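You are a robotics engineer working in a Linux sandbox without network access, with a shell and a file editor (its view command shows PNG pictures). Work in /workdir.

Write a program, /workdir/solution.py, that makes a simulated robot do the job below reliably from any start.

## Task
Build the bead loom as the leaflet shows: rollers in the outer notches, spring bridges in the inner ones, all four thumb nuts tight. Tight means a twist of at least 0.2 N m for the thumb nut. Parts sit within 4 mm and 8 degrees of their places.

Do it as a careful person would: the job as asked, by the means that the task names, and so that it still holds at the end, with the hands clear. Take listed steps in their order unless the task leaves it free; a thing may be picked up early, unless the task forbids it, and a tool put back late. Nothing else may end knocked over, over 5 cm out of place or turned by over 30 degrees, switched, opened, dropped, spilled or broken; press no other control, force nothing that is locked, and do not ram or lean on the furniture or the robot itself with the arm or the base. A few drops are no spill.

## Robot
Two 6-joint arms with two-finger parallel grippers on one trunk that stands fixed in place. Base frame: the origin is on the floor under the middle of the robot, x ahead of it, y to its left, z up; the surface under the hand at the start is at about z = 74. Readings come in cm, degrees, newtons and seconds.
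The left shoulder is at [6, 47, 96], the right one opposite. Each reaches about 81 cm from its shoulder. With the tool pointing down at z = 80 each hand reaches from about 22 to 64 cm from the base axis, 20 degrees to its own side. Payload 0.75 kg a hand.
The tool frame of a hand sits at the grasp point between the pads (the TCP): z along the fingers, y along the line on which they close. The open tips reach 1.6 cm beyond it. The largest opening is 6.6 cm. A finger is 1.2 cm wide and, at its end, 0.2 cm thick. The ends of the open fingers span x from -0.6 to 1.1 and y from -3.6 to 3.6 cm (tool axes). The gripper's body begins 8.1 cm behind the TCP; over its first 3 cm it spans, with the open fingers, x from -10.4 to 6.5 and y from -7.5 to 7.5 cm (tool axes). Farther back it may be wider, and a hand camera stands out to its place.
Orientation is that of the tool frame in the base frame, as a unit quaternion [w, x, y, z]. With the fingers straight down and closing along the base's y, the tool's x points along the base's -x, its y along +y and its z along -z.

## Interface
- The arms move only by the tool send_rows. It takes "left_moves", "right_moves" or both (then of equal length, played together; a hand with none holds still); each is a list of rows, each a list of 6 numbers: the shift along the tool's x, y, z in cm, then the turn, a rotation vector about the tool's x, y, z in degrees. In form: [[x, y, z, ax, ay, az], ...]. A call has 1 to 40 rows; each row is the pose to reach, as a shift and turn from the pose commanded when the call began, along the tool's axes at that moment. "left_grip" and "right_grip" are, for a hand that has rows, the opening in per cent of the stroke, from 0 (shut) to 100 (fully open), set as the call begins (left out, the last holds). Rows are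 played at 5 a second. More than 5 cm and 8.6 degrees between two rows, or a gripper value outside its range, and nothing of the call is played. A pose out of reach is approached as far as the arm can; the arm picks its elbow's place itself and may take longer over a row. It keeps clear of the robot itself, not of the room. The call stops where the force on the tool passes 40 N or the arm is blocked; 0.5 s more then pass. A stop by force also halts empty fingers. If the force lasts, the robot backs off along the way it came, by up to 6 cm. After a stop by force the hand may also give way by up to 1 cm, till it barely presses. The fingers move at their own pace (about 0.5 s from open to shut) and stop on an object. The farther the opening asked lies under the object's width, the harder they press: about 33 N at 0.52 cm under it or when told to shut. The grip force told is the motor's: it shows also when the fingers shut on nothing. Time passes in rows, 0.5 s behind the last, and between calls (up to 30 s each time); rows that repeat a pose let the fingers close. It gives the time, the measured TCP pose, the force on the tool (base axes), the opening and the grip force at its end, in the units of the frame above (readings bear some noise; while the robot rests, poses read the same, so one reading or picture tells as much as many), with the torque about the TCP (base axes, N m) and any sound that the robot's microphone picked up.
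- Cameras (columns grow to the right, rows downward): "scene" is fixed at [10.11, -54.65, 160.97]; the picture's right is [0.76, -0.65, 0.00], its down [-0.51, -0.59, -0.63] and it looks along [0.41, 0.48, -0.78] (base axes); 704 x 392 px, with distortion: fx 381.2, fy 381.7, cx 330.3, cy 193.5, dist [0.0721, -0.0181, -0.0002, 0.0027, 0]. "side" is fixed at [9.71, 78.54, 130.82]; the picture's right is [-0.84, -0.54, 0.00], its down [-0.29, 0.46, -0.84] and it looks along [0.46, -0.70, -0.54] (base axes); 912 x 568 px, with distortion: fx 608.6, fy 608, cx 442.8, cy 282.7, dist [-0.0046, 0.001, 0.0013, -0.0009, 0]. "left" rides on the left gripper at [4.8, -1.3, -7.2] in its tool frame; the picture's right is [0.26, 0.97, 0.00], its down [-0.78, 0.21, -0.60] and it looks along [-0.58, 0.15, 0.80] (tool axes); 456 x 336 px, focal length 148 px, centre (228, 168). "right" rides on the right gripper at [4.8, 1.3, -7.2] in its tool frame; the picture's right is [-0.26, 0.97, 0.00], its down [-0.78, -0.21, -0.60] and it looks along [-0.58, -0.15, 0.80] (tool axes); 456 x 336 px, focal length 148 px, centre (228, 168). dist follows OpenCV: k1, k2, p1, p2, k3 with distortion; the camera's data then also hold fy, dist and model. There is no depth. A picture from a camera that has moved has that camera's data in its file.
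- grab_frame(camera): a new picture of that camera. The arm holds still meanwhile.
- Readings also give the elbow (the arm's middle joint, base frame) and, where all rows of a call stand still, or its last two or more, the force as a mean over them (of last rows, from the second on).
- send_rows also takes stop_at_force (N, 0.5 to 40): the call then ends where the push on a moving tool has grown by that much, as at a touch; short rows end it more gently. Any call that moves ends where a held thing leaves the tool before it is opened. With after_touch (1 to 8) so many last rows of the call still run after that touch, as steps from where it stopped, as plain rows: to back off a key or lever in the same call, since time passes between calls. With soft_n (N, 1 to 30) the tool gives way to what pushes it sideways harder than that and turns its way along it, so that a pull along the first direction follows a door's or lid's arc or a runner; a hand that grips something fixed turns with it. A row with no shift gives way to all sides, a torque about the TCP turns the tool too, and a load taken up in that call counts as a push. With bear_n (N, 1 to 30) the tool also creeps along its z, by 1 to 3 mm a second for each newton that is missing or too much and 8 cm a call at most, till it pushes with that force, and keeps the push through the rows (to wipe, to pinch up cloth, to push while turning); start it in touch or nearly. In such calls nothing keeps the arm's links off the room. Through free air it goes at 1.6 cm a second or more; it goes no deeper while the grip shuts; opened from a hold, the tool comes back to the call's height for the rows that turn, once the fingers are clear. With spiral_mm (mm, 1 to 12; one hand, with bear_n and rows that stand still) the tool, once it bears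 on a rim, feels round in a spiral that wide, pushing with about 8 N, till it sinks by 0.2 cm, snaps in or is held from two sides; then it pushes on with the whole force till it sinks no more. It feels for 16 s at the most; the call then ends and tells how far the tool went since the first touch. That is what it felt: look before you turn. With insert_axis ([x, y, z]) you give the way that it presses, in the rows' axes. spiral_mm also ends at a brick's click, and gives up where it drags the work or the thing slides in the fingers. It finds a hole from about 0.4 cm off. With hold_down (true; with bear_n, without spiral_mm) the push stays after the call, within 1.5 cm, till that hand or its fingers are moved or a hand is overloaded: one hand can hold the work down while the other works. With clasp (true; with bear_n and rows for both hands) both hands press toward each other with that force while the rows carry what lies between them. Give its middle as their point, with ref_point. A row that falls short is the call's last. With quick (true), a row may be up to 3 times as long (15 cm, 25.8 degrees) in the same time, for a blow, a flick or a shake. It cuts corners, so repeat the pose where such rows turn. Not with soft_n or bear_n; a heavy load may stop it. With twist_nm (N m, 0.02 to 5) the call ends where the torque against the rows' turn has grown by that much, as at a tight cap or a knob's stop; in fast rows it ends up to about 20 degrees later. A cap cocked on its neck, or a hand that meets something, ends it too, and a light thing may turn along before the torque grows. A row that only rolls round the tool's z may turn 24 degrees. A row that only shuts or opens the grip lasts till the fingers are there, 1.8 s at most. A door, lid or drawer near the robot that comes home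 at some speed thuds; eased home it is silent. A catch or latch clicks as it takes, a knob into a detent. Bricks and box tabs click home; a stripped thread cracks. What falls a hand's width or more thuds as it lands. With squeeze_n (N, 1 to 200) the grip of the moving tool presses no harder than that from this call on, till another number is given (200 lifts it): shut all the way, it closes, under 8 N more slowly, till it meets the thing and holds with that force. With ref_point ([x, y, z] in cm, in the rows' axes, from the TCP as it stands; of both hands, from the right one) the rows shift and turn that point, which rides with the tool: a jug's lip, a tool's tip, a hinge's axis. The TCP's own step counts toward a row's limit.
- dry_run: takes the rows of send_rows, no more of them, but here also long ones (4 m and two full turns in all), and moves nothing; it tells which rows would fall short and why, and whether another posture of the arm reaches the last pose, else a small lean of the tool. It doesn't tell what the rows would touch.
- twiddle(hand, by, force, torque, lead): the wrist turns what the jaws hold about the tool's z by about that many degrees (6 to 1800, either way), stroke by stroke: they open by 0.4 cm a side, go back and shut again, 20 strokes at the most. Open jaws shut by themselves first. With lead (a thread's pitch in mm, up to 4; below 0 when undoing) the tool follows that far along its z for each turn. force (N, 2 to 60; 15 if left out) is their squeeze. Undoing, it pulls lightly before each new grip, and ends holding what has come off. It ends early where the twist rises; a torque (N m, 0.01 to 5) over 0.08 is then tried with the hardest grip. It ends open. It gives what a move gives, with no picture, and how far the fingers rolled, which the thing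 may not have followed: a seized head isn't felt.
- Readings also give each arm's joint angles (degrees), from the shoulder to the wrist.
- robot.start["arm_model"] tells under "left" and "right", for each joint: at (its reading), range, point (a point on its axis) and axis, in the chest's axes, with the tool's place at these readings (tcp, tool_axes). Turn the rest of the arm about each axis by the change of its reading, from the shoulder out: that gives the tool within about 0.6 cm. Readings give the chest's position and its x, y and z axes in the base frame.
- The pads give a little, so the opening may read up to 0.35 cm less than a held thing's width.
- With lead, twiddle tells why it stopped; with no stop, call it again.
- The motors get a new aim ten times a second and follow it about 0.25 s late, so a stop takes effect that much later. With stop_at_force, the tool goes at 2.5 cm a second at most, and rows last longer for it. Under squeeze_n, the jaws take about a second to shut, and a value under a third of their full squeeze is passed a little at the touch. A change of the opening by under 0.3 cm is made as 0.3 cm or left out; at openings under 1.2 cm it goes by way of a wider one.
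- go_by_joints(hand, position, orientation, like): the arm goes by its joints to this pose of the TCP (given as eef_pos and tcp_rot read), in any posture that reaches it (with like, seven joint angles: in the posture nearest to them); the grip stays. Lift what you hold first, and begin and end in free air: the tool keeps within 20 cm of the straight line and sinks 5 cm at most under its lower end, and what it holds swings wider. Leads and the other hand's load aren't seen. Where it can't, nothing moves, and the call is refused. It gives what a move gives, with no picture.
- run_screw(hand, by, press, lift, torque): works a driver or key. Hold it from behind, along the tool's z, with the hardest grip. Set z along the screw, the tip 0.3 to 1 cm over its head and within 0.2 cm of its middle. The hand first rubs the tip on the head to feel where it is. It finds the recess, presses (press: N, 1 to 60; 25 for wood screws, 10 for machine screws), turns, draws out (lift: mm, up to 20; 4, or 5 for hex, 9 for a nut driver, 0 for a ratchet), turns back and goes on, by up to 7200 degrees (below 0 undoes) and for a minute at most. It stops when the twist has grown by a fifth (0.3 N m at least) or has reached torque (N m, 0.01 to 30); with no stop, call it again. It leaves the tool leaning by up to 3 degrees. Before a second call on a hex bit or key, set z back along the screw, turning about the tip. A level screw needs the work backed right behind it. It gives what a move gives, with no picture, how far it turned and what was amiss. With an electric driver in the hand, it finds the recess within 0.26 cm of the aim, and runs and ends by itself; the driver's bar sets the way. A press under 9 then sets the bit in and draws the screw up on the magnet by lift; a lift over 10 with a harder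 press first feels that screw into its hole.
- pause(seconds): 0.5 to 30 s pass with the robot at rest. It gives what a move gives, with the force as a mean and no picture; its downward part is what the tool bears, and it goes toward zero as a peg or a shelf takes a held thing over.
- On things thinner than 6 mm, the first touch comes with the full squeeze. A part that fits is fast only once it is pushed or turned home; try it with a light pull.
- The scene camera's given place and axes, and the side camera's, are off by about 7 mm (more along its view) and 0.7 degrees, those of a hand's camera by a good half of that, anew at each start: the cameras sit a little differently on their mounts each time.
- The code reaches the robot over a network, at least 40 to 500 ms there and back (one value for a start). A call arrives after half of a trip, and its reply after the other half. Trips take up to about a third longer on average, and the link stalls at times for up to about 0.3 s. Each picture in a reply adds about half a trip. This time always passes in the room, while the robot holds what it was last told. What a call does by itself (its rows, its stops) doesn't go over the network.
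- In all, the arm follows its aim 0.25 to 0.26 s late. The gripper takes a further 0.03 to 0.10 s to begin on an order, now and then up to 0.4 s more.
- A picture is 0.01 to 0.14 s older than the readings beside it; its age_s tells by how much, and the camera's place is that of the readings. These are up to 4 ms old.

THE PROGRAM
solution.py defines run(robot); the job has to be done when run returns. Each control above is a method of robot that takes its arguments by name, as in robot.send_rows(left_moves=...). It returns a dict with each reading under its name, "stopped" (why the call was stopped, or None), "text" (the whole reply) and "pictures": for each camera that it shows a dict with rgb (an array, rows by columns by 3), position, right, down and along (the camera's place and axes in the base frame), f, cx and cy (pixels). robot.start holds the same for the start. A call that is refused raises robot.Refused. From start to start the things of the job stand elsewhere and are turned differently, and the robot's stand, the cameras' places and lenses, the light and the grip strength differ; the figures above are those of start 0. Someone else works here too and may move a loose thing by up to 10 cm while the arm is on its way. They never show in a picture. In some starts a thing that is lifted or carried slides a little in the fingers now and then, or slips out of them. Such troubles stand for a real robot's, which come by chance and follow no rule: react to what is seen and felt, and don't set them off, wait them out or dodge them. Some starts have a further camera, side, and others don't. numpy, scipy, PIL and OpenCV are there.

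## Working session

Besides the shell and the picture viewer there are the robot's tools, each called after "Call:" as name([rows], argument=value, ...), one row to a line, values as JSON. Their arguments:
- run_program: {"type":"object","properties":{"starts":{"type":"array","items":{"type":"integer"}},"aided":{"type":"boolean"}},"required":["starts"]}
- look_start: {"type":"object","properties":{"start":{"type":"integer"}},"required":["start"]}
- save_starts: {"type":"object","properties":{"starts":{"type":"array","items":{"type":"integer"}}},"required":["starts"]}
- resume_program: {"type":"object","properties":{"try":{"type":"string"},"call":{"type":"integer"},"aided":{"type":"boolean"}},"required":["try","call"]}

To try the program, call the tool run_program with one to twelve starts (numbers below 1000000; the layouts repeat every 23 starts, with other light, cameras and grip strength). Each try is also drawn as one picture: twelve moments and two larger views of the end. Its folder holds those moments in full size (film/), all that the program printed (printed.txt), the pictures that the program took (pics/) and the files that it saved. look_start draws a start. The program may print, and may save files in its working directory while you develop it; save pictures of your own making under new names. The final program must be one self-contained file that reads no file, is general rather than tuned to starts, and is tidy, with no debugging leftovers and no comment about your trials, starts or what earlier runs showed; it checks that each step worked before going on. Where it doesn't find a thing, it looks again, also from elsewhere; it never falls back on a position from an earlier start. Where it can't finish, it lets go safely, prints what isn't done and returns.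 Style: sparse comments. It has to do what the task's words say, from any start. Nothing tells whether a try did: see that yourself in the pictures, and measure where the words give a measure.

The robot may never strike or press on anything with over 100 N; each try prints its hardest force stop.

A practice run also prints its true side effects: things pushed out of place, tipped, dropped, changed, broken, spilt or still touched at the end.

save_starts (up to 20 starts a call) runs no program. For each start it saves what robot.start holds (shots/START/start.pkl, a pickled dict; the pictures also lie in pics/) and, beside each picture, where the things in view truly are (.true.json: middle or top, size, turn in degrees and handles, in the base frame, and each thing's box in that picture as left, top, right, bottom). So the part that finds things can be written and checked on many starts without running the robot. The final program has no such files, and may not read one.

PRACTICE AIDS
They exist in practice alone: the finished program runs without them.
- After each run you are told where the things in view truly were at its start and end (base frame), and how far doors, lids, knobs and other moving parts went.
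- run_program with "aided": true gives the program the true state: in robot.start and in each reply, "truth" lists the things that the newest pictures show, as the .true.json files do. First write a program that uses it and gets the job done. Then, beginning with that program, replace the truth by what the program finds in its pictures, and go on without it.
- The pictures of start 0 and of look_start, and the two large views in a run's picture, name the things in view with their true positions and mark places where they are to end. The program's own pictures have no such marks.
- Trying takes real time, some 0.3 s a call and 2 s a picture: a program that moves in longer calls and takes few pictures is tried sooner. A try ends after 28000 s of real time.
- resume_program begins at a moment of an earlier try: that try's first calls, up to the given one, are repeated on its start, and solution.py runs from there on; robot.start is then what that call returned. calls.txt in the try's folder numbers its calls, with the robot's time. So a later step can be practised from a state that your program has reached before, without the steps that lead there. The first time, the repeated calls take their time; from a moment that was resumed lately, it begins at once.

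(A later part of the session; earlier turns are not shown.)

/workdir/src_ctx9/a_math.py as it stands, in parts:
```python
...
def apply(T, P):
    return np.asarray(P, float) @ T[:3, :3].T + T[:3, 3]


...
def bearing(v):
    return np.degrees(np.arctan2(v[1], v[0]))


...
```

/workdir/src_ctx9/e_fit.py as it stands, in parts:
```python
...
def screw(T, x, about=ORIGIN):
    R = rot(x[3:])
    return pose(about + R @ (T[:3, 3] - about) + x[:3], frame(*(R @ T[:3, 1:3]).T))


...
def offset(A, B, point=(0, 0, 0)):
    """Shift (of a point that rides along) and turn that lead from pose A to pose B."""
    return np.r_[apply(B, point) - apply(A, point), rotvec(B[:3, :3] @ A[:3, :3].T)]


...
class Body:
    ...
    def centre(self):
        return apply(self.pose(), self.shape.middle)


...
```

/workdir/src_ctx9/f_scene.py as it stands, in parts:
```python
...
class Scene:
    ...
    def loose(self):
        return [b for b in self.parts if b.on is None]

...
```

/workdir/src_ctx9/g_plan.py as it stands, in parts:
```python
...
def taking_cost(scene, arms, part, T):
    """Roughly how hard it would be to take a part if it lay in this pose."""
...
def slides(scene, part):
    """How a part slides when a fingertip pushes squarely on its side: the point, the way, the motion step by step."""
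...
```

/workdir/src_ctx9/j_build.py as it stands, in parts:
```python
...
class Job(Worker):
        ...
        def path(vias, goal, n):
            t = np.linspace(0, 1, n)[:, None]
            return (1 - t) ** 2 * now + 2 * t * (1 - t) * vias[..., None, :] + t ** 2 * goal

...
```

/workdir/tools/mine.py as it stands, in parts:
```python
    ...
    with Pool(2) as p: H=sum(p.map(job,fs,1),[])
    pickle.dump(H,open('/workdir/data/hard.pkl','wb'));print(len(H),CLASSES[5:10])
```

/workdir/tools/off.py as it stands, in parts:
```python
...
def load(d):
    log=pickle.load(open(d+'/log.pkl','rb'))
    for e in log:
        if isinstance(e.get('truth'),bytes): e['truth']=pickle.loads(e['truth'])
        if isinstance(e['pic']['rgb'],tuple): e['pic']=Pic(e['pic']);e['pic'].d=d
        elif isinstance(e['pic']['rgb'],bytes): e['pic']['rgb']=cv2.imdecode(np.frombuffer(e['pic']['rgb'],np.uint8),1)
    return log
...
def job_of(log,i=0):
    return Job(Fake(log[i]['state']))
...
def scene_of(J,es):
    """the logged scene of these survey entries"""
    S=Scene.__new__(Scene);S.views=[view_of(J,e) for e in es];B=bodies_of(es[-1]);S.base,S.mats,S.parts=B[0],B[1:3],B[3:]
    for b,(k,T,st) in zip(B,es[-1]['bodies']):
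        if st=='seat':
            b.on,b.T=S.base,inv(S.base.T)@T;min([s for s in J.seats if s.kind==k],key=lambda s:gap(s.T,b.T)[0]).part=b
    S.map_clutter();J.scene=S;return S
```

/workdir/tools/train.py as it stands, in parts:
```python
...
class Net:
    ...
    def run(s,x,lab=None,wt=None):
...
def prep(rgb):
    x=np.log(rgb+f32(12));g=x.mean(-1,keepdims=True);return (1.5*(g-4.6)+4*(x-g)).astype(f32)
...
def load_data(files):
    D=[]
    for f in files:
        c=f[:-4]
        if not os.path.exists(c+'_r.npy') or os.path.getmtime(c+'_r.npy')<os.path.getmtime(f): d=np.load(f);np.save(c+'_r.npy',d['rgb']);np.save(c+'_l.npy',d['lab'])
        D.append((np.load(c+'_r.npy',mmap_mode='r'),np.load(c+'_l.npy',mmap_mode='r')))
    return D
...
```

```bash
cd /workdir/tools; time OPENBLAS_NUM_THREADS=1 python3 mine.py ../nets/n3.pkl > ../nets/mine3.log; sort ../nets/mine3.log | paste - - | cut -c1-200
```

```text
005_start2.npz 52 18/103+9 13/47+18 10/61+33 21/103+12 8/60+4	005_start4.npz 54 16/105+24 8/53+7 8/56+14 19/105+18 2/69+4
005_start6.npz 53 13/100+23 16/41+19 9/57+21 18/101+32 3/73+5	006_start0.npz 53 6/91+8 11/42+5 8/50+31 16/90+14 3/57+7
006_start11.npz 53 11/93+24 10/34+16 10/55+21 17/94+10 5/49+6	006_start12.npz 54 7/103+11 10/52+7 5/51+16 14/107+16 1/65+0
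006_start13.npz 54 10/85+20 11/46+5 10/62+22 23/105+31 8/79+2	006_start18.npz 53 10/101+11 8/52+11 12/59+18 17/114+20 7/83+3
006_start20.npz 54 16/101+26 9/45+20 7/59+44 25/102+19 4/68+1	006_start22.npz 54 9/94+26 9/47+19 16/46+32 7/108+19 2/62+8
006_start3.npz 54 5/90+19 13/46+10 19/47+37 21/86+32 2/68+4	006_start7.npz 51 2/96+34 6/43+9 12/47+26 4/102+14 4/60+2
006_start8.npz 54 18/89+15 10/49+2 7/51+12 13/106+13 8/73+2	012_start4.npz 119 8/300+32 21/125+19 34/109+31 36/201+21 1/171+2
013_start15_0.npz 53 8/124+33 7/43+12 8/50+14 11/111+16 4/79+0	013_start15_1.npz 53 13/165+8 16/60+9 6/47+26 5/76+10 1/75+2
013_start21_0.npz 61 13/158+41 4/50+23 12/63+17 6/117+14 7/90+3	013_start21_1.npz 61 17/231+30 11/69+21 27/75+15 5/121+20 15/111+4
013_start5_0.npz 47 2/95+10 6/49+4 6/49+1 8/89+6 5/82+3	013_start5_1.npz 47 4/97+46 3/39+9 6/42+8 25/99+7 3/68+2
014_start1_0.npz 67 39/303+33 39/102+16 19/103+24 29/157+63 15/105+4	015_start12_0.npz 50 6/120+14 2/47+14 3/52+13 18/103+8 13/102+1
015_start12_1.npz 50 10/103+6 1/62+6 0/57+5 13/111+0 13/107+0	016_start46_0.npz 68 17/182+70 9/57+16 14/53+39 13/76+35 10/83+8
016_start46_1.npz 68 38/292+33 26/101+17 31/106+35 27/146+30 6/106+3	016_start46_2.npz 69 25/249+39 23/95+7 25/96+23 38/152+33 7/111+11
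016_start49_0.npz 52 5/115+23 7/40+11 12/34+27 19/75+19 7/63+4	016_start49_1.npz 52 10/168+10 8/44+8 13/57+34 36/101+27 17/95+0
016_start53_0.npz 78 9/167+63 14/70+12 29/80+30 10/144+24 16/122+7	016_start53_1.npz 78 21/259+42 23/83+20 28/93+64 15/171+30 12/153+5
016_start54_0.npz 69 2/123+30 13/59+6 7/64+23 8/128+15 9/124+0	016_start55_0.npz 70 10/177+43 3/65+14 5/65+18 13/105+13 11/91+4
016_start55_1.npz 70 64/325+25 20/96+21 30/112+33 34/157+34 3/83+4	016_start55_2.npz 70 53/271+16 33/111+6 25/98+35 36/171+40 7/110+0
016_start56_0.npz 70 11/178+39 6/63+11 2/64+27 14/125+14 11/98+3	016_start56_1.npz 70 73/345+40 21/114+24 36/133+50 52/192+42 13/135+4
016_start57_0.npz 67 14/176+39 13/52+19 11/63+20 26/109+14 18/75+5	016_start57_1.npz 67 62/279+40 35/97+18 36/110+45 38/164+14 12/85+1
016_start57_2.npz 68 48/225+21 18/74+16 11/74+27 38/125+32 8/95+0	016_start58_0.npz 60 7/141+48 7/57+19 6/60+15 31/118+13 15/108+7
016_start58_1.npz 61 34/271+28 26/81+16 16/84+25 23/126+27 7/93+0	016_start58_2.npz 61 28/223+18 21/81+10 25/96+32 49/148+43 4/98+2
016_start59_0.npz 73 26/222+42 16/71+19 10/81+25 27/122+26 11/101+7	016_start59_1.npz 73 69/274+31 20/90+20 38/111+49 46/163+30 6/134+3
016_start59_2.npz 74 69/277+26 22/98+10 20/92+28 64/169+34 7/115+1	016_start60_0.npz 77 7/118+34 11/64+22 10/74+35 6/135+18 19/100+10
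016_start66_0.npz 72 22/209+46 8/70+26 9/75+43 40/125+26 3/123+6	016_start66_1.npz 72 67/267+38 19/86+22 15/79+38 32/124+39 7/120+0
016_start68_0.npz 65 13/124+80 16/47+25 22/52+37 18/109+40 5/67+2	016_start68_1.npz 65 14/218+43 11/57+18 25/64+39 5/118+25 9/102+6
016_start68_2.npz 65 22/241+22 15/72+15 25/73+45 6/135+20 10/101+9	017_start75_0.npz 66 12/124+47 16/35+40 8/47+48 18/80+24 11/88+2
017_start75_1.npz 67 30/252+46 14/74+29 11/79+56 20/119+31 13/115+3	017_start75_2.npz 66 79/280+21 19/76+12 18/83+38 39/155+39 6/95+4
017_start75_3.npz 67 63/286+33 38/110+42 30/117+52 66/182+58 9/133+2	017_start76_0.npz 67 9/150+48 15/50+25 35/68+51 23/120+30 5/99+7
017_start76_1.npz 67 23/230+69 9/63+17 26/75+79 20/137+27 1/121+10	017_start76_2.npz 67 12/183+87 12/66+35 42/81+83 8/141+18 0/121+14
017_start77_0.npz 49 7/87+24 4/37+5 10/44+21 8/74+12 3/84+0	017_start77_1.npz 49 9/83+6 4/34+20 3/35+14 6/66+9 5/64+1
017_start79_0.npz 84 16/175+93 7/75+26 7/74+34 17/160+26 10/127+1	017_start79_1.npz 84 46/363+40 21/110+24 20/116+45 47/190+31 4/125+5
017_start79_2.npz 85 62/395+79 33/132+30 41/150+92 80/249+51 6/164+2	017_start83_0.npz 64 13/128+41 2/40+13 12/54+26 10/104+18 14/86+0
017_start83_1.npz 65 49/269+36 16/75+13 19/88+32 12/130+28 9/105+8	017_start83_2.npz 64 61/259+61 14/82+18 12/82+52 50/168+28 13/111+1
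017_start83_3.npz 65 72/273+27 9/69+10 21/85+27 53/164+36 12/111+0	018_start100_0.npz 79 8/143+24 11/65+13 10/67+29 20/129+10 7/123+1
018_start101_0.npz 79 11/156+45 9/77+17 5/74+24 22/127+17 10/105+4	018_start101_1.npz 79 60/385+34 22/108+21 20/115+48 38/156+27 10/99+2
018_start101_2.npz 80 75/376+39 31/125+19 36/133+47 76/233+42 4/154+3	018_start102_0.npz 83 13/184+54 15/89+20 13/87+40 17/153+24 10/114+2
018_start102_1.npz 83 54/349+43 24/112+26 19/116+67 29/170+38 8/111+2	018_start102_2.npz 84 119/412+62 31/128+38 30/137+49 75/263+46 4/181+3
018_start103_0.npz 66 23/160+45 9/39+12 14/48+25 35/118+40 5/57+7	018_start103_1.npz 67 39/321+41 30/101+18 19/100+62 23/159+38 3/70+6
018_start103_2.npz 66 70/233+69 38/89+40 34/92+72 75/151+61 7/94+4	018_start103_3.npz 67 124/302+87 32/99+86 46/111+91 96/175+104 9/129+10
018_start104_0.npz 81 17/164+53 12/71+21 3/71+27 19/131+25 19/127+4	018_start104_1.npz 81 58/334+33 19/95+24 17/98+41 39/162+32 10/117+3
018_start104_2.npz 82 65/365+79 22/114+35 42/142+62 65/225+77 13/159+2	018_start112_0.npz 64 7/117+20 4/56+22 3/61+26 35/115+13 3/105+3
018_start112_1.npz 64 34/276+18 14/81+24 23/89+34 28/118+26 11/102+4	018_start112_2.npz 64 47/235+48 20/91+11 23/88+49 38/137+50 2/104+1
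018_start112_3.npz 64 68/308+45 26/88+21 29/104+32 53/175+27 13/124+6	018_start114_0.npz 70 6/158+52 14/60+26 37/67+42 9/116+48 4/99+9
018_start114_1.npz 71 42/285+56 22/88+24 29/89+51 22/144+61 13/103+7	018_start114_2.npz 70 41/219+46 11/62+24 26/73+66 44/130+20 2/112+4
018_start114_3.npz 71 55/325+89 49/132+30 36/137+75 40/209+53 4/153+6	018_start92_0.npz 66 8/131+22 14/47+10 24/58+25 12/94+23 13/77+3
018_start92_1.npz 66 43/278+29 21/87+22 24/84+28 12/101+39 12/82+4	018_start92_2.npz 66 69/227+38 28/84+20 25/94+55 35/140+29 8/99+3
018_start92_3.npz 67 86/330+32 23/90+28 25/111+39 49/171+41 14/125+1	018_start95_0.npz 73 12/141+65 9/61+35 11/46+27 31/122+42 12/104+4
018_start95_1.npz 73 18/291+40 24/92+24 31/86+40 20/139+55 20/126+2	018_start99_0.npz 83 12/159+58 23/77+16 35/80+54 18/138+41 10/108+9
018_start99_1.npz 84 41/315+47 26/109+22 25/111+93 28/195+33 8/139+10	018_start99_2.npz 84 55/339+60 40/130+53 38/138+82 63/228+80 4/177+5
25694 ['cheek', 'roller', 'bridge', 'bar', 'nut']	
real	6m5.660s
user	11m42.274s
sys	0m9.607s
```

```bash
cd /workdir/tools; cat > showhard.py <<'E'
from train import *
H=pickle.load(open('/workdir/data/hard.pkl','rb'));rng=np.random.default_rng(int(sys.argv[1]));lo=int(sys.argv[2])
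print(np.percentile([h[5] for h in H],[10,50,75,90,97]))
H=[h for h in H if h[5]>=lo];print(len(H));T=[];COL=np.full((256,3),128,np.uint8);COL[:11]=[[0,0,0],[90,60,20],[60,60,120],[220,220,220],[150,120,70],[255,0,0],[0,255,0],[0,120,255],[255,0,255],[255,255,0],[40,40,40]]
P=pickle.load(open(sys.argv[3],'rb'))
for j in rng.choice(len(H),30,replace=False):
    f,i,x,y,c,a,q,fp=H[j];(R,L),=load_data([f]);M=np.array([[1.5,0,48-1.5*x],[0,1.5,48-1.5*y]]);am=Net(P).run(prep(np.pad(R[i],[(0,0),(0,8),(0,0)],'edge'))[None])[0,:,:456].argmax(-1)
    t=np.hstack([cv2.warpAffine(im,M,(96,96)) for im in (np.array(R[i]),COL[L[i]],COL[am])]);cv2.putText(t,'%s %s'%('+' if fp else '-',CLASSES[c]),(2,10),0,.35,(255,255,255));T.append(np.pad(t,[(2,2),(4,4),(0,0)],constant_values=255))
cv2.imwrite('../view/a.png',np.vstack([np.hstack(T[i:i+5]) for i in range(0,30,5)])[...,::-1])
E
python3 showhard.py 0 90 ../nets/n3.pkl
```

```text
[ 31.    70.   148.   304.   654.21]
10443
```

View /workdir/view/a.png

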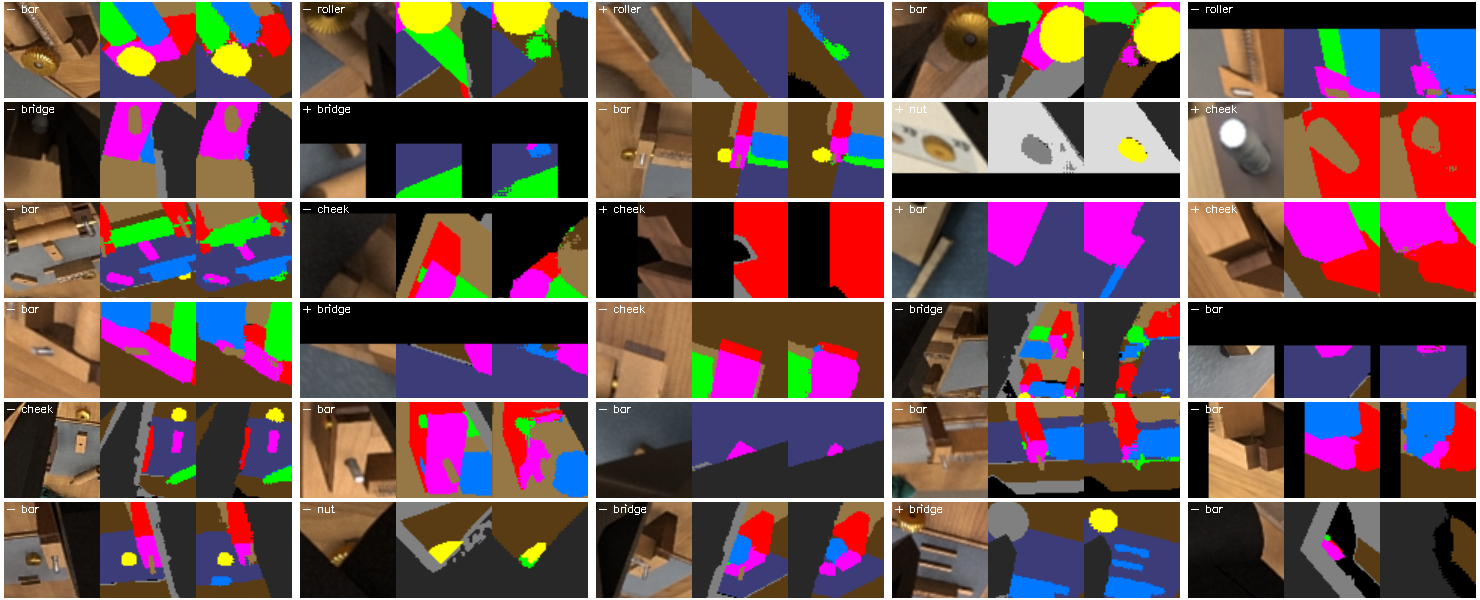

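```bash
cd /workdir/tools; N=8 python3 t_why.py 018_start100 1 71,-32; cat > t_sl.py <<'E'
from off import *
log=load('../runs/'+sys.argv[1]);J=job_of(log);k=int(sys.argv[2]);es=[e for e in log if e.get('survey')][20*k:20*k+20];S=scene_of(J,es)
b=min(S.loose(),key=lambda b:np.linalg.norm(b.centre()[:2]-eval(sys.argv[3])))
for p,w,M in slides(S,b): print(p.round(1),'way %.0f'%bearing(w),len(M),offset(b.T,M[-1]@b.T,b.shape.middle)[[0,1,5]].round(1),'%.0f'%taking_cost(S,J.arms,b,M[-1]@b.T))
for dy in (0,2,4,6,9):
    print(dy,[int(taking_cost(S,J.arms,b,screw(b.T,np.array([1.5,dy,0,0,0,t]),b.centre()))) for t in range(-90,91,20)])
E
python3 t_sl.py 018_start100 1 71,-32
```

```text
cheek [ 71.6  -31.7   74.75] axes [[0.24, 0.97, 0.0], [0.01, -0.0, 1.0], [0.97, -0.24, -0.01]] mats [(array([49.1, 35. ]), np.float64(9.0)), (array([ 56. , -24.2]), np.float64(-2.0))]
left 0
right 32
  cost 34 gc 17 w 5.0 tilt 32 bank 0.17 spare -5.30 worst [-10.4  -3.   -8.1] [ 63.1 -44.3  77.4] clutter -4.6 [  5. -11.  29.  29.  54.  99.]
  cost 34 gc 17 w 5.0 tilt 32 bank 0.17 spare -5.89 worst [-10.4  -3.   -8.1] [ 63.1 -44.3  76.8] clutter -5.2 [  5. -11.  28.  29.  54.  99.]
  cost 34 gc 17 w 5.0 tilt 32 bank -0.17 spare -3.21 worst [ 6.5  0.  -7. ] [ 67.2 -41.   79.3] clutter -2.5 [  6. -11.  27.  29.  55. -80.]
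  cost 34 gc 17 w 5.0 tilt 32 bank -0.17 spare -3.52 worst [ 6.5 -1.5 -7. ] [ 68.6 -41.6  78.9] clutter -2.8 [  6. -10.  27.  29.  54. -80.]
  cost 36 gc 17 w 5.0 tilt 32 bank 0.17 spare -5.22 worst [-10.4  -3.   -8.1] [ 63.4 -43.2  77.4] clutter -4.5 [  6. -10.  25.  28.  55. 101.]
  cost 36 gc 17 w 5.0 tilt 32 bank 0.17 spare -5.50 worst [-10.4  -1.5  -8.1] [ 64.8 -43.7  77.1] clutter -4.8 [  6.  -9.  25.  28.  55. 101.]
  cost 36 gc 17 w 5.0 tilt 41 bank 0.15 spare -7.24 worst [-10.4   0.   -8.1] [ 65.8 -45.6  75.4] clutter -6.5 [  2. -12.  34.  44.  51.  87.]
  cost 36 gc 17 w 5.0 tilt 32 bank -0.17 spare -2.59 worst [ 6.5 -3.  -7. ] [ 70.3 -40.9  79.8] clutter -1.9 [  7.  -9.  24.  28.  56. -77.]
 83.6 .................................
 81.6 ............................11111
 79.6 .........................23333333
 77.6 ........................344444444
 75.6 ........................555555555
 73.6 .............22222.....6777777777
 71.6 .............2222222...8888888888
 69.6 .............2222222...8888888888
 67.6 1111111111111111.......8888888888
 65.6 16566666111111111111...8888888888
 63.6 11111111111111111111...8888888888
 61.6 11111111111111111111...8888888888
 59.6 12222221111111111111...8888888888
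 57.6 11111111111211112111....888888888
[ 69.2 -34.7  74.4] way 76 6 [  0.7   1.5 -28.2] 129
[ 69.2 -34.7  74.4] way 76 11 [  2.1   2.5 -56.4] 123
[ 69.2 -34.7  74.4] way 76 16 [  3.7   2.7 -84.5] 60
[ 70.1 -34.9  74.4] way 76 6 [  0.8   2.2 -15.5] 146
[ 70.1 -34.9  74.4] way 76 11 [  2.2   4.  -31. ] 66
[ 70.1 -34.9  74.4] way 76 16 [  4.    5.5 -46.5] 63
[ 70.8 -35.1  74.4] way 76 6 [ 0.6  2.4 -0. ] 165
[ 70.8 -35.1  74.4] way 76 11 [ 1.2  4.9 -0. ] 103
[ 70.8 -35.1  74.4] way 76 16 [ 1.8  7.3 -0. ] 213
[ 71.4 -35.3  74.4] way 76 6 [ 0.3  2.3 15.5] 325
[ 71.4 -35.3  74.4] way 76 11 [ 0.   4.6 31. ] 326
[ 72.4 -35.5  74.4] way 76 6 [ 0.1  1.7 28.2] 324
[ 73.1 -28.5  74.4] way -104 6 [ -0.8  -2.2 -15.5] 173
[ 72.5 -28.3  74.4] way -104 6 [-0.6 -2.4 -0. ] 194
[ 71.8 -28.1  74.4] way -104 6 [-0.3 -2.3 15.5] 320
[ 70.8 -27.9  74.4] way -104 6 [-0.1 -1.7 28.2] 321
[ 69.4 -29.   74.4] way -14 6 [  1.3  -0.6 -29.8] 191
[ 69.4 -29.   74.4] way -14 11 [  2.   -1.8 -59.7] 147
[ 69.4 -29.   74.4] way -14 16 [  2.1  -3.1 -89.5] 145
[ 69.1 -30.2  74.4] way -14 6 [  2.1  -0.8 -18.9] 206
[ 69.1 -30.2  74.4] way -14 11 [  3.7  -2.2 -37.7] 206
[ 68.9 -31.   74.4] way -14 6 [ 2.4 -0.6 -0. ] 329
[ 68.9 -31.   74.4] way -14 11 [ 4.9 -1.2 -0. ] 336
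[ 68.9 -31.   74.4] way -14 16 [ 7.3 -1.8 -0. ] 342
[ 68.7 -31.8  74.4] way -14 6 [ 2.2 -0.2 18.9] 328
[ 68.7 -31.8  74.4] way -14 11 [ 4.4  0.2 37.7] 335
[ 68.7 -31.8  74.4] way -14 16 [ 6.3  1.4 56.6] 341
[ 68.4 -33.1  74.4] way -14 6 [ 1.4 -0.1 29.8] 326
[ 68.4 -33.1  74.4] way -14 11 [ 2.6  0.6 59.7] 75
[ 68.4 -33.1  74.4] way -14 16 [ 3.4  1.8 89.5] 59
0 [47, 117, 129, 151, 207, 326, 326, 326, 60, 47]
2 [51, 46, 102, 62, 175, 327, 327, 327, 112, 51]
4 [71, 69, 50, 62, 139, 329, 329, 329, 136, 61]
6 [77, 94, 114, 56, 71, 331, 331, 331, 162, 67]
9 [154, 141, 142, 139, 147, 334, 334, 334, 177, 153]
```

```bash
cd /workdir; sed -n 1,215p src/e_fit.py
```

```text
# ---------------------------------------------------------------- fitting shapes to pictures

ORIGIN = np.array([45.0, 0.0, TABLE])
VIEW_PLAY = np.array([0.2, 0.2, 0.2, 0.5, 0.5, 0.4])


def screw(T, x, about=ORIGIN):
    R = rot(x[3:])
    return pose(about + R @ (T[:3, 3] - about) + x[:3], frame(*(R @ T[:3, 1:3]).T))


def lever(point):
    """Turns a small motion about ORIGIN into the same motion about this point."""
    A = np.eye(6)
    A[:3, 3:] = np.radians(np.cross(np.eye(3), point - ORIGIN)).T
    return A


def offset(A, B, point=(0, 0, 0)):
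    """Shift (of a point that rides along) and turn that lead from pose A to pose B."""
    return np.r_[apply(B, point) - apply(A, point), rotvec(B[:3, :3] @ A[:3, :3].T)]


def sample(image, u):
    u = u.astype(np.float32)
    values = cv2.remap(image, u[..., 0], u[..., 1], cv2.INTER_LINEAR, borderMode=cv2.BORDER_REPLICATE)
    return values.astype(np.float32)


def best_peak(g, steps, liking):
    """Per row, the place and height of the best liked peak of g."""
    top = (g[:, 1:-1] >= g[:, :-2]) & (g[:, 1:-1] > g[:, 2:])
    j = (top * liking[:, 1:-1]).argmax(1) + 1
    i = np.arange(len(j))
    a, b, c = g[i, j - 1], g[i, j], g[i, j + 1]
    fine = np.clip(0.5 * (a - c) / np.minimum(a - 2 * b + c, -1e-6), -0.5, 0.5)
    return steps[j] + fine * (steps[1] - steps[0]), b * top[i, j - 1]


class Body:
    """A thing with its pose T: in the room, or relative to the body or the arm that it is on."""

    def __init__(self, kind, T, on=None):
        self.kind, self.shape, self.T, self.on = kind, SHAPES[kind], T, on

    def carrier(self, view=None):
        if self.on is None:
            return np.eye(4)
        if isinstance(self.on, Body):
            return self.on.T
        return view.tool if view is not None and view.arm is self.on else self.on.tool()

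    def pose(self, view=None):
        return self.carrier(view) @ self.T

    def centre(self):
        return apply(self.pose(), self.shape.middle)


class View:
    """A hand camera's picture, with what each pixel shows and the tool's pose as far as it is known."""

    def __init__(self, picture, arm, reading, opening, prob):
        self.arm, self.reading, self.opening = arm, reading, opening
        self.f, self.centre = picture['f'], np.array([picture['cx'], picture['cy']])
        self.rgb, self.levels = picture['rgb'], np.round(255 * prob).astype(np.uint8)
        self.size, self.parts = np.array(self.rgb.shape[1::-1]), (250 * self.share(*COUNTS)).astype(np.uint8)
        self.clear = cv2.erode(1 - self.share('finger'), np.ones((4, 4)))
        self.tool = arm.true(reading)

    def share(self, *kinds):
        return self.levels[[CLASS[kind] for kind in kinds]].sum(0, dtype=np.float32) / 255

    def camera(self):
        return self.tool @ self.arm.mount

    def project(self, P, camera=None):
        Q = apply(inv(self.camera() if camera is None else camera), P)
        return self.f * Q[..., :2] / np.maximum(Q[..., 2:], 0.5) + self.centre, Q[..., 2]

    def inside(self, u, depth, margin=2):
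        return (depth > 1.5) & (u >= margin).all(-1) & (u < self.size - 1 - margin).all(-1)

    def rays(self, u):
        return np.concatenate([(u - self.centre) / self.f, np.ones_like(u[..., :1])], -1) @ self.camera()[:3, :3].T

    def mask(self, body):
        out, T, C = np.zeros(self.size[::-1], np.uint8), body.pose(self), self.camera()
        for piece in body.shape.pieces:
            u, depth = self.project(apply(T, piece), C)
            if depth.min() > 1:
                cv2.fillConvexPoly(out, cv2.convexHull(np.round(u * 16).astype(np.int32)), 1, shift=4)
        return out

    def votes(self, kind, explained=()):
        """Per pixel, how much speaks for a part of this kind and how much against; what may hide it is neither."""
        own = self.share(kind)
        for body in explained:
            own = own * (1 - cv2.dilate(self.mask(body), np.ones((5, 5))))
        return own, self.share('table', 'mat', 'leaflet', 'base') + 0.5 * self.share('other')

    def shows(self, P, others):
        """Which of these points lie in the picture with none of the bodies before them."""
        C = self.camera()
        keep, D = self.inside(*self.project(P, C)), P - C[:3, 3]
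        towards = unit(D)
        for other in others if keep.any() else ():
            S = other.pose(self)
            near = np.linalg.norm(np.cross(towards, apply(S, other.shape.middle) - C[:3, 3]), axis=1)
            m = keep & (near < other.shape.radius)
            if m.any():
                keep[m] = other.shape.hit(apply(inv(S), C[:3, 3]), D[m] @ S[:3, :3], 0.05) > 0.99
        return keep

    def fill(self, body, others):
        """How much of the body the picture shows as a thing of its kind, and how much of it is in sight."""
        P = apply(body.pose(self), body.shape.filling)
        u = self.project(P)[0][None]
        free = self.shows(P, [b for b in others if b is not body]) * sample(self.clear, u)
        return (free * sample(self.levels[CLASS[body.kind]], u) / 255).mean(), free.mean()

    def edges(self, body, others):
        """The body's visible edge points: place, pixel, normal, length in pixels, and whether on its outline."""
        C, T = self.camera(), body.pose(self)
        eye = apply(inv(T), C[:3, 3])
        E = body.shape.outline(eye)
        P = apply(T, E[:, :3])
        u, depth = self.project(P, C)
        keep = self.inside(u, depth)
        keep[keep] = body.shape.hit(eye, E[keep, :3] - eye, 0.03) > 1
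        keep[keep] = self.shows(P[keep], [b for b in others if b is not body])
        E, P, u = E[keep], P[keep], u[keep]
        t = (self.project(P + 0.1 * E[:, 3:] @ T[:3, :3].T, C)[0] - u) * 10
        n = unit(t[:, ::-1] * [1, -1])
        hits = np.isfinite(body.shape.hit(eye, self.rays(np.vstack([u + 0.6 * n, u - 0.6 * n])) @ T[:3, :3]))
        ahead, behind = hits.reshape(2, -1)
        n[ahead & ~behind] *= -1
        return P, u, n, np.linalg.norm(t, axis=1), ahead != behind

    def match(self, body, others, reach):
        """How far the picture's edges lie from the body's: rows of d(pixel)/d(motion), gaps, weights, lengths."""
        P, u, n, length, rim = self.edges(body, others)
        coarse = reach > 4
        if coarse:
            P, u, n, length, rim = P[rim], u[rim], n[rim], length[rim], rim[rim]
        if not len(P):
            return np.zeros((0, 6)), np.zeros(0), np.zeros(0), np.zeros(0)
        steps = np.arange(-reach - 1, reach + 1.01, 1.0 if coarse else 0.5)
        line = u[:, None] + steps[:, None] * n[:, None]
        clear = sample(self.clear, line)
        own = sample(self.levels[CLASS[body.kind]], line) / 255
        g = own[:, :-2] - own[:, 2:]
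        if body.kind not in COUNTS:
            hidden = sample(self.parts, line) / 255
            g = g - np.maximum(hidden[:, 2:] - hidden[:, :-2], 0)
        g = np.maximum(g, 0) * rim[:, None] * (1.0 if coarse else 0.4)
        if not coarse:
            beside = n[:, None, ::-1] * [1, -1]
            colour = sum(sample(self.rgb, line + k * beside) for k in (-1, 0, 1)) / 3
            change = colour[:, 2:] - colour[:, :-2]
            change = change + 1.5 * (change - change.mean(2, keepdims=True))
            g = g + np.linalg.norm(change, axis=2) / (colour.mean((1, 2))[:, None] + 25)
        g = g * clear[:, 1:-1]
        d, height = best_peak(g, steps[1:-1], np.sqrt(np.minimum(g, 0.6)) * np.exp(-(steps[1:-1] / reach) ** 2 * 1.4))
        length = np.minimum(length, 4) / 3 * clear[:, len(steps) // 2]
        C = self.camera()
        Q = apply(inv(C), P)
        J = (n @ C[:3, :2].T - (n * Q[:, :2]).sum(1, keepdims=True) / Q[:, 2:] * C[:3, 2]) * self.f / Q[:, 2:]
        return np.hstack([J, np.radians(np.cross(P - ORIGIN, J))]), d, length * np.clip((height - 0.04) / 0.14, 0, 1), length

    def support(self, body, others):
        """How much of the body's visible edge length the picture bears out, and that length."""
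        _, d, weight, length = self.match(body, others, 2)
        return weight @ np.exp(-d * d / 1.0), length.sum()


def adjust(views, bodies, priors, reaches, scene=None, play=1.0, calibrate=False):
    """Moves the views and the bodies in priors {body: (pose, spreads, axes)} till the bodies' edges fit the pictures.

    With play 0 the views stay; with calibrate the arms' slack is fitted too. Gives each free body's covariance.
    """
    scene = bodies if scene is None else scene
    arms = list(dict.fromkeys(v.arm for v in views)) if calibrate else []
    slots, size = {}, 0
    for thing, n in [(b, 6) for b in priors] + [(v, 6) for v in views if play] + [(a, len(Chain.SLACK)) for a in arms]:
        slots[thing], size = np.arange(size, size + n), size + n
    for reach in reaches:
        H0, g0 = np.zeros((size, size)), np.zeros(size)

        def lean_on(index, A, error, spread):
            H0[np.ix_(index, index)] += A.T @ (A / spread[:, None] ** 2)
            g0[index] += A.T @ (error / spread ** 2)

        for body, (T, spread, axes) in priors.items():
            K = np.kron(np.eye(2), axes.T)
            now = body.pose(views[0])
            lean_on(slots[body], K @ lever(apply(now, body.shape.middle)),
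                    K @ offset(now, body.carrier(views[0]) @ T, body.shape.middle), np.array(spread, float))
        for v in views if play else ():
            expected = v.arm.true(v.reading)
            index, A = slots[v], lever(apply(v.tool, -8 * Z))
            if calibrate:
                moved = [offset(expected, v.arm.true(v.reading, v.arm.slack + 0.01 * e), -8 * Z) * -100
                         for e in np.eye(len(Chain.SLACK))]
                index, A = np.r_[index, slots[v.arm]], np.hstack([A, np.transpose(moved)])
            lean_on(index, A, offset(v.tool, expected, -8 * Z), VIEW_PLAY * play)
        for a in arms:
            lean_on(slots[a], np.eye(len(a.slack)), -a.slack, Chain.SLACK)

        terms = []
        for v, body in itertools.product(views, bodies):
            movers = [(body, 1), (body.on, 1), (v, -1)] if not isinstance(body.on, Chain) else [(body, 1)]
            movers = [(m, s) for m, s in movers if m in slots and not isinstance(m, Chain)]
```

```bash
cd /workdir; grep -A1 "closed at" runs/01[678]*/dev.txt | grep -v "^--" | cut -c6-170; grep -h TROUBLE runs/018*/dev.txt | sed 's/.*TROUBLE//' | sort | uniq -c | sort -rn
```

```text
016_start49/dev.txt:[308 579s]   closed at 4.6 for 2.9
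016_start49/dev.txt-[308 579s] TROUBLE the fingers did not close on the bridge
016_start53/dev.txt:[269 624s]   closed at 5.04 for 4.97
016_start53/dev.txt-[271 625s]   held [-0.12 -0.04  0.1   3.43 -6.37  0.28] support [102. 153.] fill 0.77 open 5.04
016_start55/dev.txt:[715 1162s]   closed at 3.71 for 2.54
016_start55/dev.txt-[715 1162s] TROUBLE the fingers did not close on the nut
016_start58/dev.txt:[427 783s]   closed at 3.1 for 1.8
016_start58/dev.txt-[427 783s] TROUBLE the fingers did not close on the bar
016_start58/dev.txt:[585 1112s]   closed at 3.1 for 1.8
016_start58/dev.txt-[585 1112s] TROUBLE the fingers did not close on the bar
016_start59/dev.txt:[461 789s]   closed at 3.09 for 1.8
016_start59/dev.txt-[461 789s] TROUBLE the fingers did not close on the bar
016_start66/dev.txt:[376 644s]   closed at 3.11 for 1.8
016_start66/dev.txt-[376 644s] TROUBLE the fingers did not close on the bar
016_start68/dev.txt:[386 729s]   closed at 2.23 for 2.2
016_start68/dev.txt-[388 731s]   held [-0.16  0.02  0.12 -0.    0.02  0.12] support [105. 118.] fill 0.92 open 2.05
017_start75/dev.txt:[205 421s]   closed at 5.07 for 4.97
017_start75/dev.txt-[207 422s]   held [ 0.03  0.02  0.1   2.54  2.   -1.85] support [ 74. 128.] fill 0.91 open 5.07
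017_start75/dev.txt:[565 1070s]   closed at 2.7 for 1.8
017_start75/dev.txt-[565 1070s] TROUBLE the fingers did not close on the bar
017_start75/dev.txt:[775 1445s]   closed at 1.83 for 1.8
017_start75/dev.txt-[777 1446s]   held [-0.04  0.    0.07 -2.13 -0.33 -0.09] support [69. 81.] fill 0.72 open 1.75
017_start76/dev.txt:[266 582s]   closed at 5.04 for 4.97
017_start76/dev.txt-[268 583s]   held [ 0.06 -0.03 -0.21  2.08  2.63 -0.42] support [ 78. 140.] fill 0.80 open 5.02
018_start103/dev.txt:[934 1660s]   closed at 2.84 for 2.54
018_start103/dev.txt-[936 1661s]   held [-0.34  0.02  0.33  0.55  3.19 -0.03] support [40. 50.] fill 1.00 open 2.44
018_start103/dev.txt:[1053 1899s]   closed at 2.15 for 2.54
018_start103/dev.txt-[1054 1901s]   > send_rows {} | stopped in row 5 (left hand): the held thing left the tool; the commanded pose is now the measured one
018_start103/dev.txt:[1113 2014s]   closed at 3.71 for 2.54
018_start103/dev.txt-[1113 2014s] TROUBLE the fingers did not close on the nut
018_start103/dev.txt:[1168 2120s]   closed at 2.84 for 2.54
018_start103/dev.txt-[1170 2122s]   held [-0.19  0.03  0.17  0.14  2.21 -0.01] support [46. 54.] fill 1.00 open 2.44
018_start92/dev.txt:[811 1573s]   closed at 2.56 for 2.54
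018_start92/dev.txt-[813 1574s]   held [-0.15 -0.04  0.15  0.14 -1.16  0.03] support [41. 52.] fill 0.96 open 2.51
018_start99/dev.txt:[234 542s]   closed at 5.03 for 4.97
018_start99/dev.txt-[236 543s]   held [ 0.01 -0.04 -0.22  2.54 -0.26 -0.49] support [ 86. 132.] fill 0.44 open 5.03
     10  no loose bar is in sight
      8  there is no way to take a cheek
      7  no loose bridge is in sight
      3  the base is not where it was
      2  the bar does not sit down
      2  the bar does not go into its seat
      2  no loose nut is in sight
      1  the roller has slipped out
      1  the roller does not look as it should
      1  the other hand does not see the cheek
      1  the nut has slipped out
      1  the nut has shifted in the fingers
      1  the fingers do not get down
      1  the fingers did not close on the nut
      1  the bridge has shifted in the fingers
      1  the bar has shifted in the fingers
      1  the bar does not look as it should
      1  no loose roller is in sight
```

```bash
cd /workdir; grep -v "checkpoint\|misfit\|seen\|spiral" runs/018_start99/dev.txt | cut -c1-175 | sed -n 1,75p
```

```text
[44 88s] survey 16 base [53.84 -7.37 -3.58] stretch 73.5 front 29.0 [[53.7, -6.9, 177.0]] [ 0.   0.4 -0.6 -2.1 -1.6  3.6] [-0.9  0.4 -0.6  1.   1.2  0.7]
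[55 139s]   > send_rows {} | stopped in row 23 (right hand): the held thing left the tool; the commanded pose is now the measured one
[103 235s] survey 16 base [ 45.51  -7.11 -37.35] stretch 63.7 front 29.0 [[45.5, -6.7, 143.0]] [ 0.1  0.2 -0.4 -2.1 -1.6  3.6] [-0.7  0.4 -0.6  1.   1.2  0.8]
[162 380s] survey 16 base [ 36.2   -6.22 -78.88] stretch 54.7 front 28.0 [[36.1, -6.0, 102.0]] [ 0.1  0.3 -0.5 -2.  -1.5  3.6] [-0.8  0.5 -0.6  1.   1.1  0.8]
[167 408s] inspect cheek [ 63.6  -32.85  77.54] up [-0.01 -0.    1.  ] moved [  0.17 179.7 ] fix [-0.14  0.07 -0.05 -0.06  0.1  -0.05]
[167 408s] take right cheek tilt 9 cost 0 w 1.8 q [ 11. -22.  38.   8.  68. -54.]
[174 419s]   held [-0.05 -0.02  0.02  0.39 -0.76 -0.19] support [194. 227.] fill 0.96 open 1.73
[191 452s] SEATED cheek [10.  -4.8] truth (array([ 0.  , -0.09, -0.05]), 0.0, 0)
[198 467s] inspect cheek [62.32 11.75 77.42] up [0.01 0.   1.  ] moved [0.07 1.01] fix [-0.06  0.03  0.17  0.01 -0.4   0.04]
[198 467s] take left cheek tilt 24 cost 12 w 1.8 q [-28. -14.  26. -14.  58.  65.]
[206 479s]   held [-0.01  0.03 -0.16 -0.71  0.92 -1.12] support [138. 199.] fill 0.98 open 1.73
[222 510s] SEATED cheek [-10.   -4.8] truth (array([-0.  ,  0.08, -0.05]), -1.0, 0)
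[229 529s] inspect cheek [ 68.51 -49.86  75.2 ] up [-0.08  0.99 -0.07] moved [0.05 0.66] fix [-0.13 -0.02 -0.05 -0.05 -0.22 -0.01]
[229 529s] take right cheek tilt 10 cost 17.907440328679446 w 4.97 q [ -3. -17.  32.  -0.  65. 126.]
[234 542s]   closed at 5.03 for 4.97
[236 543s]   held [ 0.01 -0.04 -0.22  2.54 -0.26 -0.49] support [ 86. 132.] fill 0.44 open 5.03
[236 543s] HANDOVER [42. -6. 91.] q [ 31. -50.  85.  83.  51.   5.] [-48. -41.  49. -26.  59. 149.] gap 0.5
[250 578s]   held [ 0.08  0.   -0.09 -0.08  0.4  -0.1 ] support [152. 226.] fill 0.90 open 1.69
[250 578s] set_down [43.  33.5 74. ] [0. 0. 1.] tilt 30
[252 587s]   held [-0.04 -0.01 -0.33 -0.37 -2.68  0.19] support [161. 224.] fill 0.94 open 1.69
[260 604s] inspect cheek [42.82 33.63 76.63] up [ 0.01 -0.    1.  ] moved [0.18 0.83] fix [-0.08  0.08  0.14 -0.    0.53 -0.1 ]
[260 604s] take left cheek tilt 1 cost 0 w 1.8 q [-20. -52.  99.  -0.  43.  11.]
[266 612s]   held [-0.46  0.02  0.15 -0.03 -6.44 -0.62] support [148. 228.] fill 0.97 open 1.73
[278 637s]   held [-2.94  0.02 -2.18 -0.61 17.84  0.56] support [ 73. 133.] fill 0.75 open 1.68
[278 637s]    base True [0.07 1.54] support 109 286
[281 647s]   held [-0.93 -0.    1.76  1.34  6.57 -1.16] support [ 83. 147.] fill 0.79 open 1.69
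[281 647s]    base False [0. 0.] support 43 232
[281 647s] TROUBLE the base is not where it was
[282 651s] set_down [43.  33.5 74. ] [0. 0. 1.] tilt 18
[284 658s]   held [ 1.77  0.02 -1.46  0.03 -2.03  0.52] support [ 75. 169.] fill 0.61 open 1.69
[332 754s] survey 16 base [ 35.87  -4.38 -75.7 ] stretch 52.6 front 28.0 [[35.7, -4.1, 105.0]] [ 0.   0.6 -0.8 -2.  -1.5  3.7] [-0.8  0.5 -0.6  1.1  1.1  0.7]
[335 787s]    base True [0.7  0.31] support 35 79
[337 792s] inspect cheek [42.71 32.53 77.45] up [-1.    0.01 -0.01] moved [0.04 0.52] fix [-0.09 -0.07  0.19 -0.23 -0.02 -0.02]
[337 792s] take left cheek tilt 1 cost 0 w 1.8 q [-21. -52.  97.  -0.  46. -49.]
[343 808s]   held [-0.05  0.03 -0.28  0.05 -0.45 -0.79] support [102. 137.] fill 0.70 open 1.73
[343 808s] HANDOVER [42. -6. 91.] q [-53. -44.  63. -30.  27.  67.] [ 36. -64. 100.  66.  28.  64.] gap 0.2
[357 842s]   held [-0.02 -0.14 -0.01  2.49  1.77 -0.22] support [150. 218.] fill 0.92 open 1.69
[357 842s]    base True [0.68 0.25] support 173 202
[366 872s]   held [ 0.01  0.07 -0.26 -0.09  1.57  0.55] support [176. 223.] fill 0.83 open 1.68
[376 888s] SEATED cheek [10.   4.8] truth (array([ 0.  ,  0.08, -0.05]), 0.0, 0)
[383 904s] inspect cheek [76.72 22.44 76.71] up [-0.  0.  1.] moved [0.19 1.52] fix [-0.02  0.11  0.21  0.13 -0.32  0.03]
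[383 904s] take left cheek tilt 46 cost 30 w 1.8 q [-14.  -8.  23. -26.  34.  63.]
[392 916s]   held [ 0.12 -0.    2.34 -0.9  19.71  1.34] support [33. 39.] fill 0.56 open 1.69
[392 916s] HANDOVER [42. -6. 91.] q [-59. -41.  42.   5.  62.  34.] [ 35. -64. 103.  82.  29.  49.] gap 2.2
[397 933s] TROUBLE the other hand does not see the cheek
[399 939s] set_down [41.62 35.88 77.5 ] [-1.  0.  0.] tilt 30
[401 945s]   held [ -0.17   0.03  -2.57   0.34 -17.08  -1.08] support [ 94. 126.] fill 0.91 open 1.69
[401 945s]    base True [0.1  0.68] support 0 27
[449 1046s] survey 16 base [ 35.89  -4.34 -75.15] stretch 52.5 front 29.0 [[35.8, -4.1, 105.0]] [ 0.2  0.4 -0.2 -2.1 -1.8  4. ] [-0.7  0.5 -0.4  0.9  1.   0.9]
[454 1080s] inspect cheek [43.2  33.57 77.45] up [-1.   -0.01  0.  ] moved [0.06 0.74] fix [-0.02  0.08 -0.08 -0.13  0.26 -0.1 ]
[454 1080s] take left cheek tilt 1 cost 0 w 1.8 q [-20. -52.  97.  -1.  45.  40.]
[461 1096s]   held [-0.2   0.02  0.06 -0.37 -3.6   0.23] support [ 78. 116.] fill 0.93 open 1.71
[461 1096s] HANDOVER [36. -6. 91.] q [-57. -37.  41. -17.  62.  38.] [ 32. -63. 107.  85.  46.  57.] gap 0.6
[475 1130s]   held [ 0.24  0.01 -0.45 -1.36  3.25  0.18] support [138. 180.] fill 0.82 open 1.69
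[475 1130s]    base True [0.66 0.62] support 126 158
[475 1130s] set_down [36.5   0.5  75.95] [0. 0. 1.] tilt 4
[486 1158s]    base True [0.12 0.6 ] support 135 349
[488 1163s] inspect cheek [36.68  0.29 78.65] up [0.01 0.01 1.  ] moved [  0.22 179.59] fix [-0.05 -0.1   0.19 -0.48 -0.25  0.07]
[488 1163s] take left cheek tilt 1 cost 0 w 1.8 q [-57. -27.  45.  -0.  71.  34.]
[495 1173s]   held [ 0.04  0.04 -0.01 -0.28  0.78 -0.27] support [164. 232.] fill 0.97 open 1.73
[513 1205s] SEATED cheek [-10.    4.8] truth (array([-0.01, -0.05, -0.05]), 0.0, 0)
[519 1220s] inspect roller [ 46.32 -48.57  75.82] up [-0.01  0.    1.  ] moved [0.12 0.1 ] fix [-0.   -0.02 -0.05  0.13  0.44 -0.03]
[519 1220s] take right roller tilt 0 cost 0 w 2.2 q [ -2. -49.  95.   0.  44.  -5.]
[525 1228s]   held [-0.17 -0.02 -0.11  0.01  0.03 -0.26] support [111. 124.] fill 0.97 open 2.06
[543 1261s] SEATED roller [11.9  0. ] truth (array([0.01, 0.02, 0.09]), 1.0, 1)
[543 1261s] TROUBLE no loose roller is in sight
[586 1351s] survey 16 base [ 36.03  -4.33 -75.01] stretch 52.6 front 29.0 [[35.8, -4.1, 105.0]] [ 0.3  0.4 -0.6 -2.1 -1.5  3.8] [-0.7  0.6 -0.9  0.9  1.1  0.8]
[590 1375s] inspect roller [54.37 23.52 75.67] up [ 0.01 -0.    1.  ] moved [0.11 0.08] fix [-0.02 -0.06 -0.16  0.07 -0.05 -0.02]
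[590 1375s] take left roller tilt 1 cost 0 w 2.2 q [-25. -28.  54.  -1.  64. -76.]
[597 1384s]   held [-0.16  0.02  0.11 -0.   -0.54  0.09] support [100. 127.] fill 0.96 open 2.06
[617 1417s] SEATED roller [-11.9   0. ] truth (array([0.21, 0.03, 0.09]), 0.0, 1)
[622 1431s] inspect bridge [ 53.96 -42.93  76.26] up [-0.01 -0.    1.  ] moved [0.07 0.21] fix [-0.08 -0.04 -0.02  0.4  -0.06  0.15]
[622 1431s] take right bridge tilt 0 cost 0 w 1.2 q [  5. -38.  73.   0.  55.  26.]
[628 1440s]   held [-0.06 -0.02  0.15 -0.69 -1.28 -0.16] support [166. 210.] fill 0.98 open 1.08
[643 1468s] SEATED bridge [8.1 0. ] truth (array([0.  , 0.11, 0.04]), 0.0, 0)
```

```bash
cd /workdir/tools; cat > /tmp/ck.py <<'E'
from off import *
for d in sorted(glob.glob('../runs/01[5678]_*')):
    if not os.path.exists(d+'/log.pkl'): continue
    try: log=load(d)
    except Exception: continue
    for e in log:
        h=[(k,T) for k,T,s in e.get('bodies') or [] if s=='held' and k=='cheek']
        if not h: continue
        T=h[0][1];B=e['bodies'][0][1];c=apply(inv(B)@T,[0,0,2.75])
        if abs(abs(c[0])-10)>3 or abs(abs(c[1])-4.8)>3: continue
        t=min([t for t in e['truth'] if t['name']=='loom cheek'],key=lambda t:np.linalg.norm(T[:3,3]-t['centre']));z=t['centre'][2]-78.2
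        if .7<z<7.1: print(d[8:],e['n'],'true %.1f'%z,'tilt',t['tilt'],e['state'][e['cam']+'_wrist_force'],[ (x['tilt'],x['centre'][2]) for x in e['truth'] if 'base' in x['name']])
E
PYTHONPATH=. python3 /tmp/ck.py; sed -n '/^\[266/,/^\[281/p' ../runs/018_start99/dev.txt | cut -c1-150
```

```text
[266 612s]   held [-0.46  0.02  0.15 -0.03 -6.44 -0.62] support [148. 228.] fill 0.97 open 1.73
[268 619s]     misfit [-0.18  0.38  8.64  0.22  0.39  0.42] F [-3.7, 5.5, -0.2]
[273 626s]     misfit [ 0.01  0.01  6.8   0.01  0.14 -0.16] F [3.1, -5.6, 8.4]
[275 632s]     misfit [ 0.61 -0.53  0.3   0.24 -0.98 -0.82] F [0.8, -3.5, 1.8]
[276 635s]     misfit [ 0.62 -0.54  0.12  0.08 -0.97 -0.81] F [-1.7, -0.9, 2.6]
[277 637s]     misfit [ 0.58 -0.57  0.03  0.01 -0.87 -0.71] F [-2.3, -0.4, 2.4]
[278 637s]   held [-2.94  0.02 -2.18 -0.61 17.84  0.56] support [ 73. 133.] fill 0.75 open 1.68
[278 637s]    base True [0.07 1.54] support 109 286
[278 637s]     misfit [ 3.73 -0.54  2.15  0.87 16.88 -3.04] F [-2.3, -0.4, 2.4]
[280 647s]     misfit [ 2.08 -0.93  2.6   1.55 -3.97 -1.61] F [0.9, -8.2, 17.8]
[281 647s]   held [-0.93 -0.    1.76  1.34  6.57 -1.16] support [ 83. 147.] fill 0.79 open 1.69Traceback (most recent call last):
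  File "/tmp/ck.py", line 1, in <module>
    from off import *
  File "/workdir/tools/off.py", line 3, in <module>
    from lib import *
  File "/workdir/tools/lib.py", line 3, in <module>
    from common import *
  File "/workdir/tools/common.py", line 1, in <module>
    import pickle, json, numpy as np, cv2, glob, os
ModuleNotFoundError: No module named 'cv2'
```

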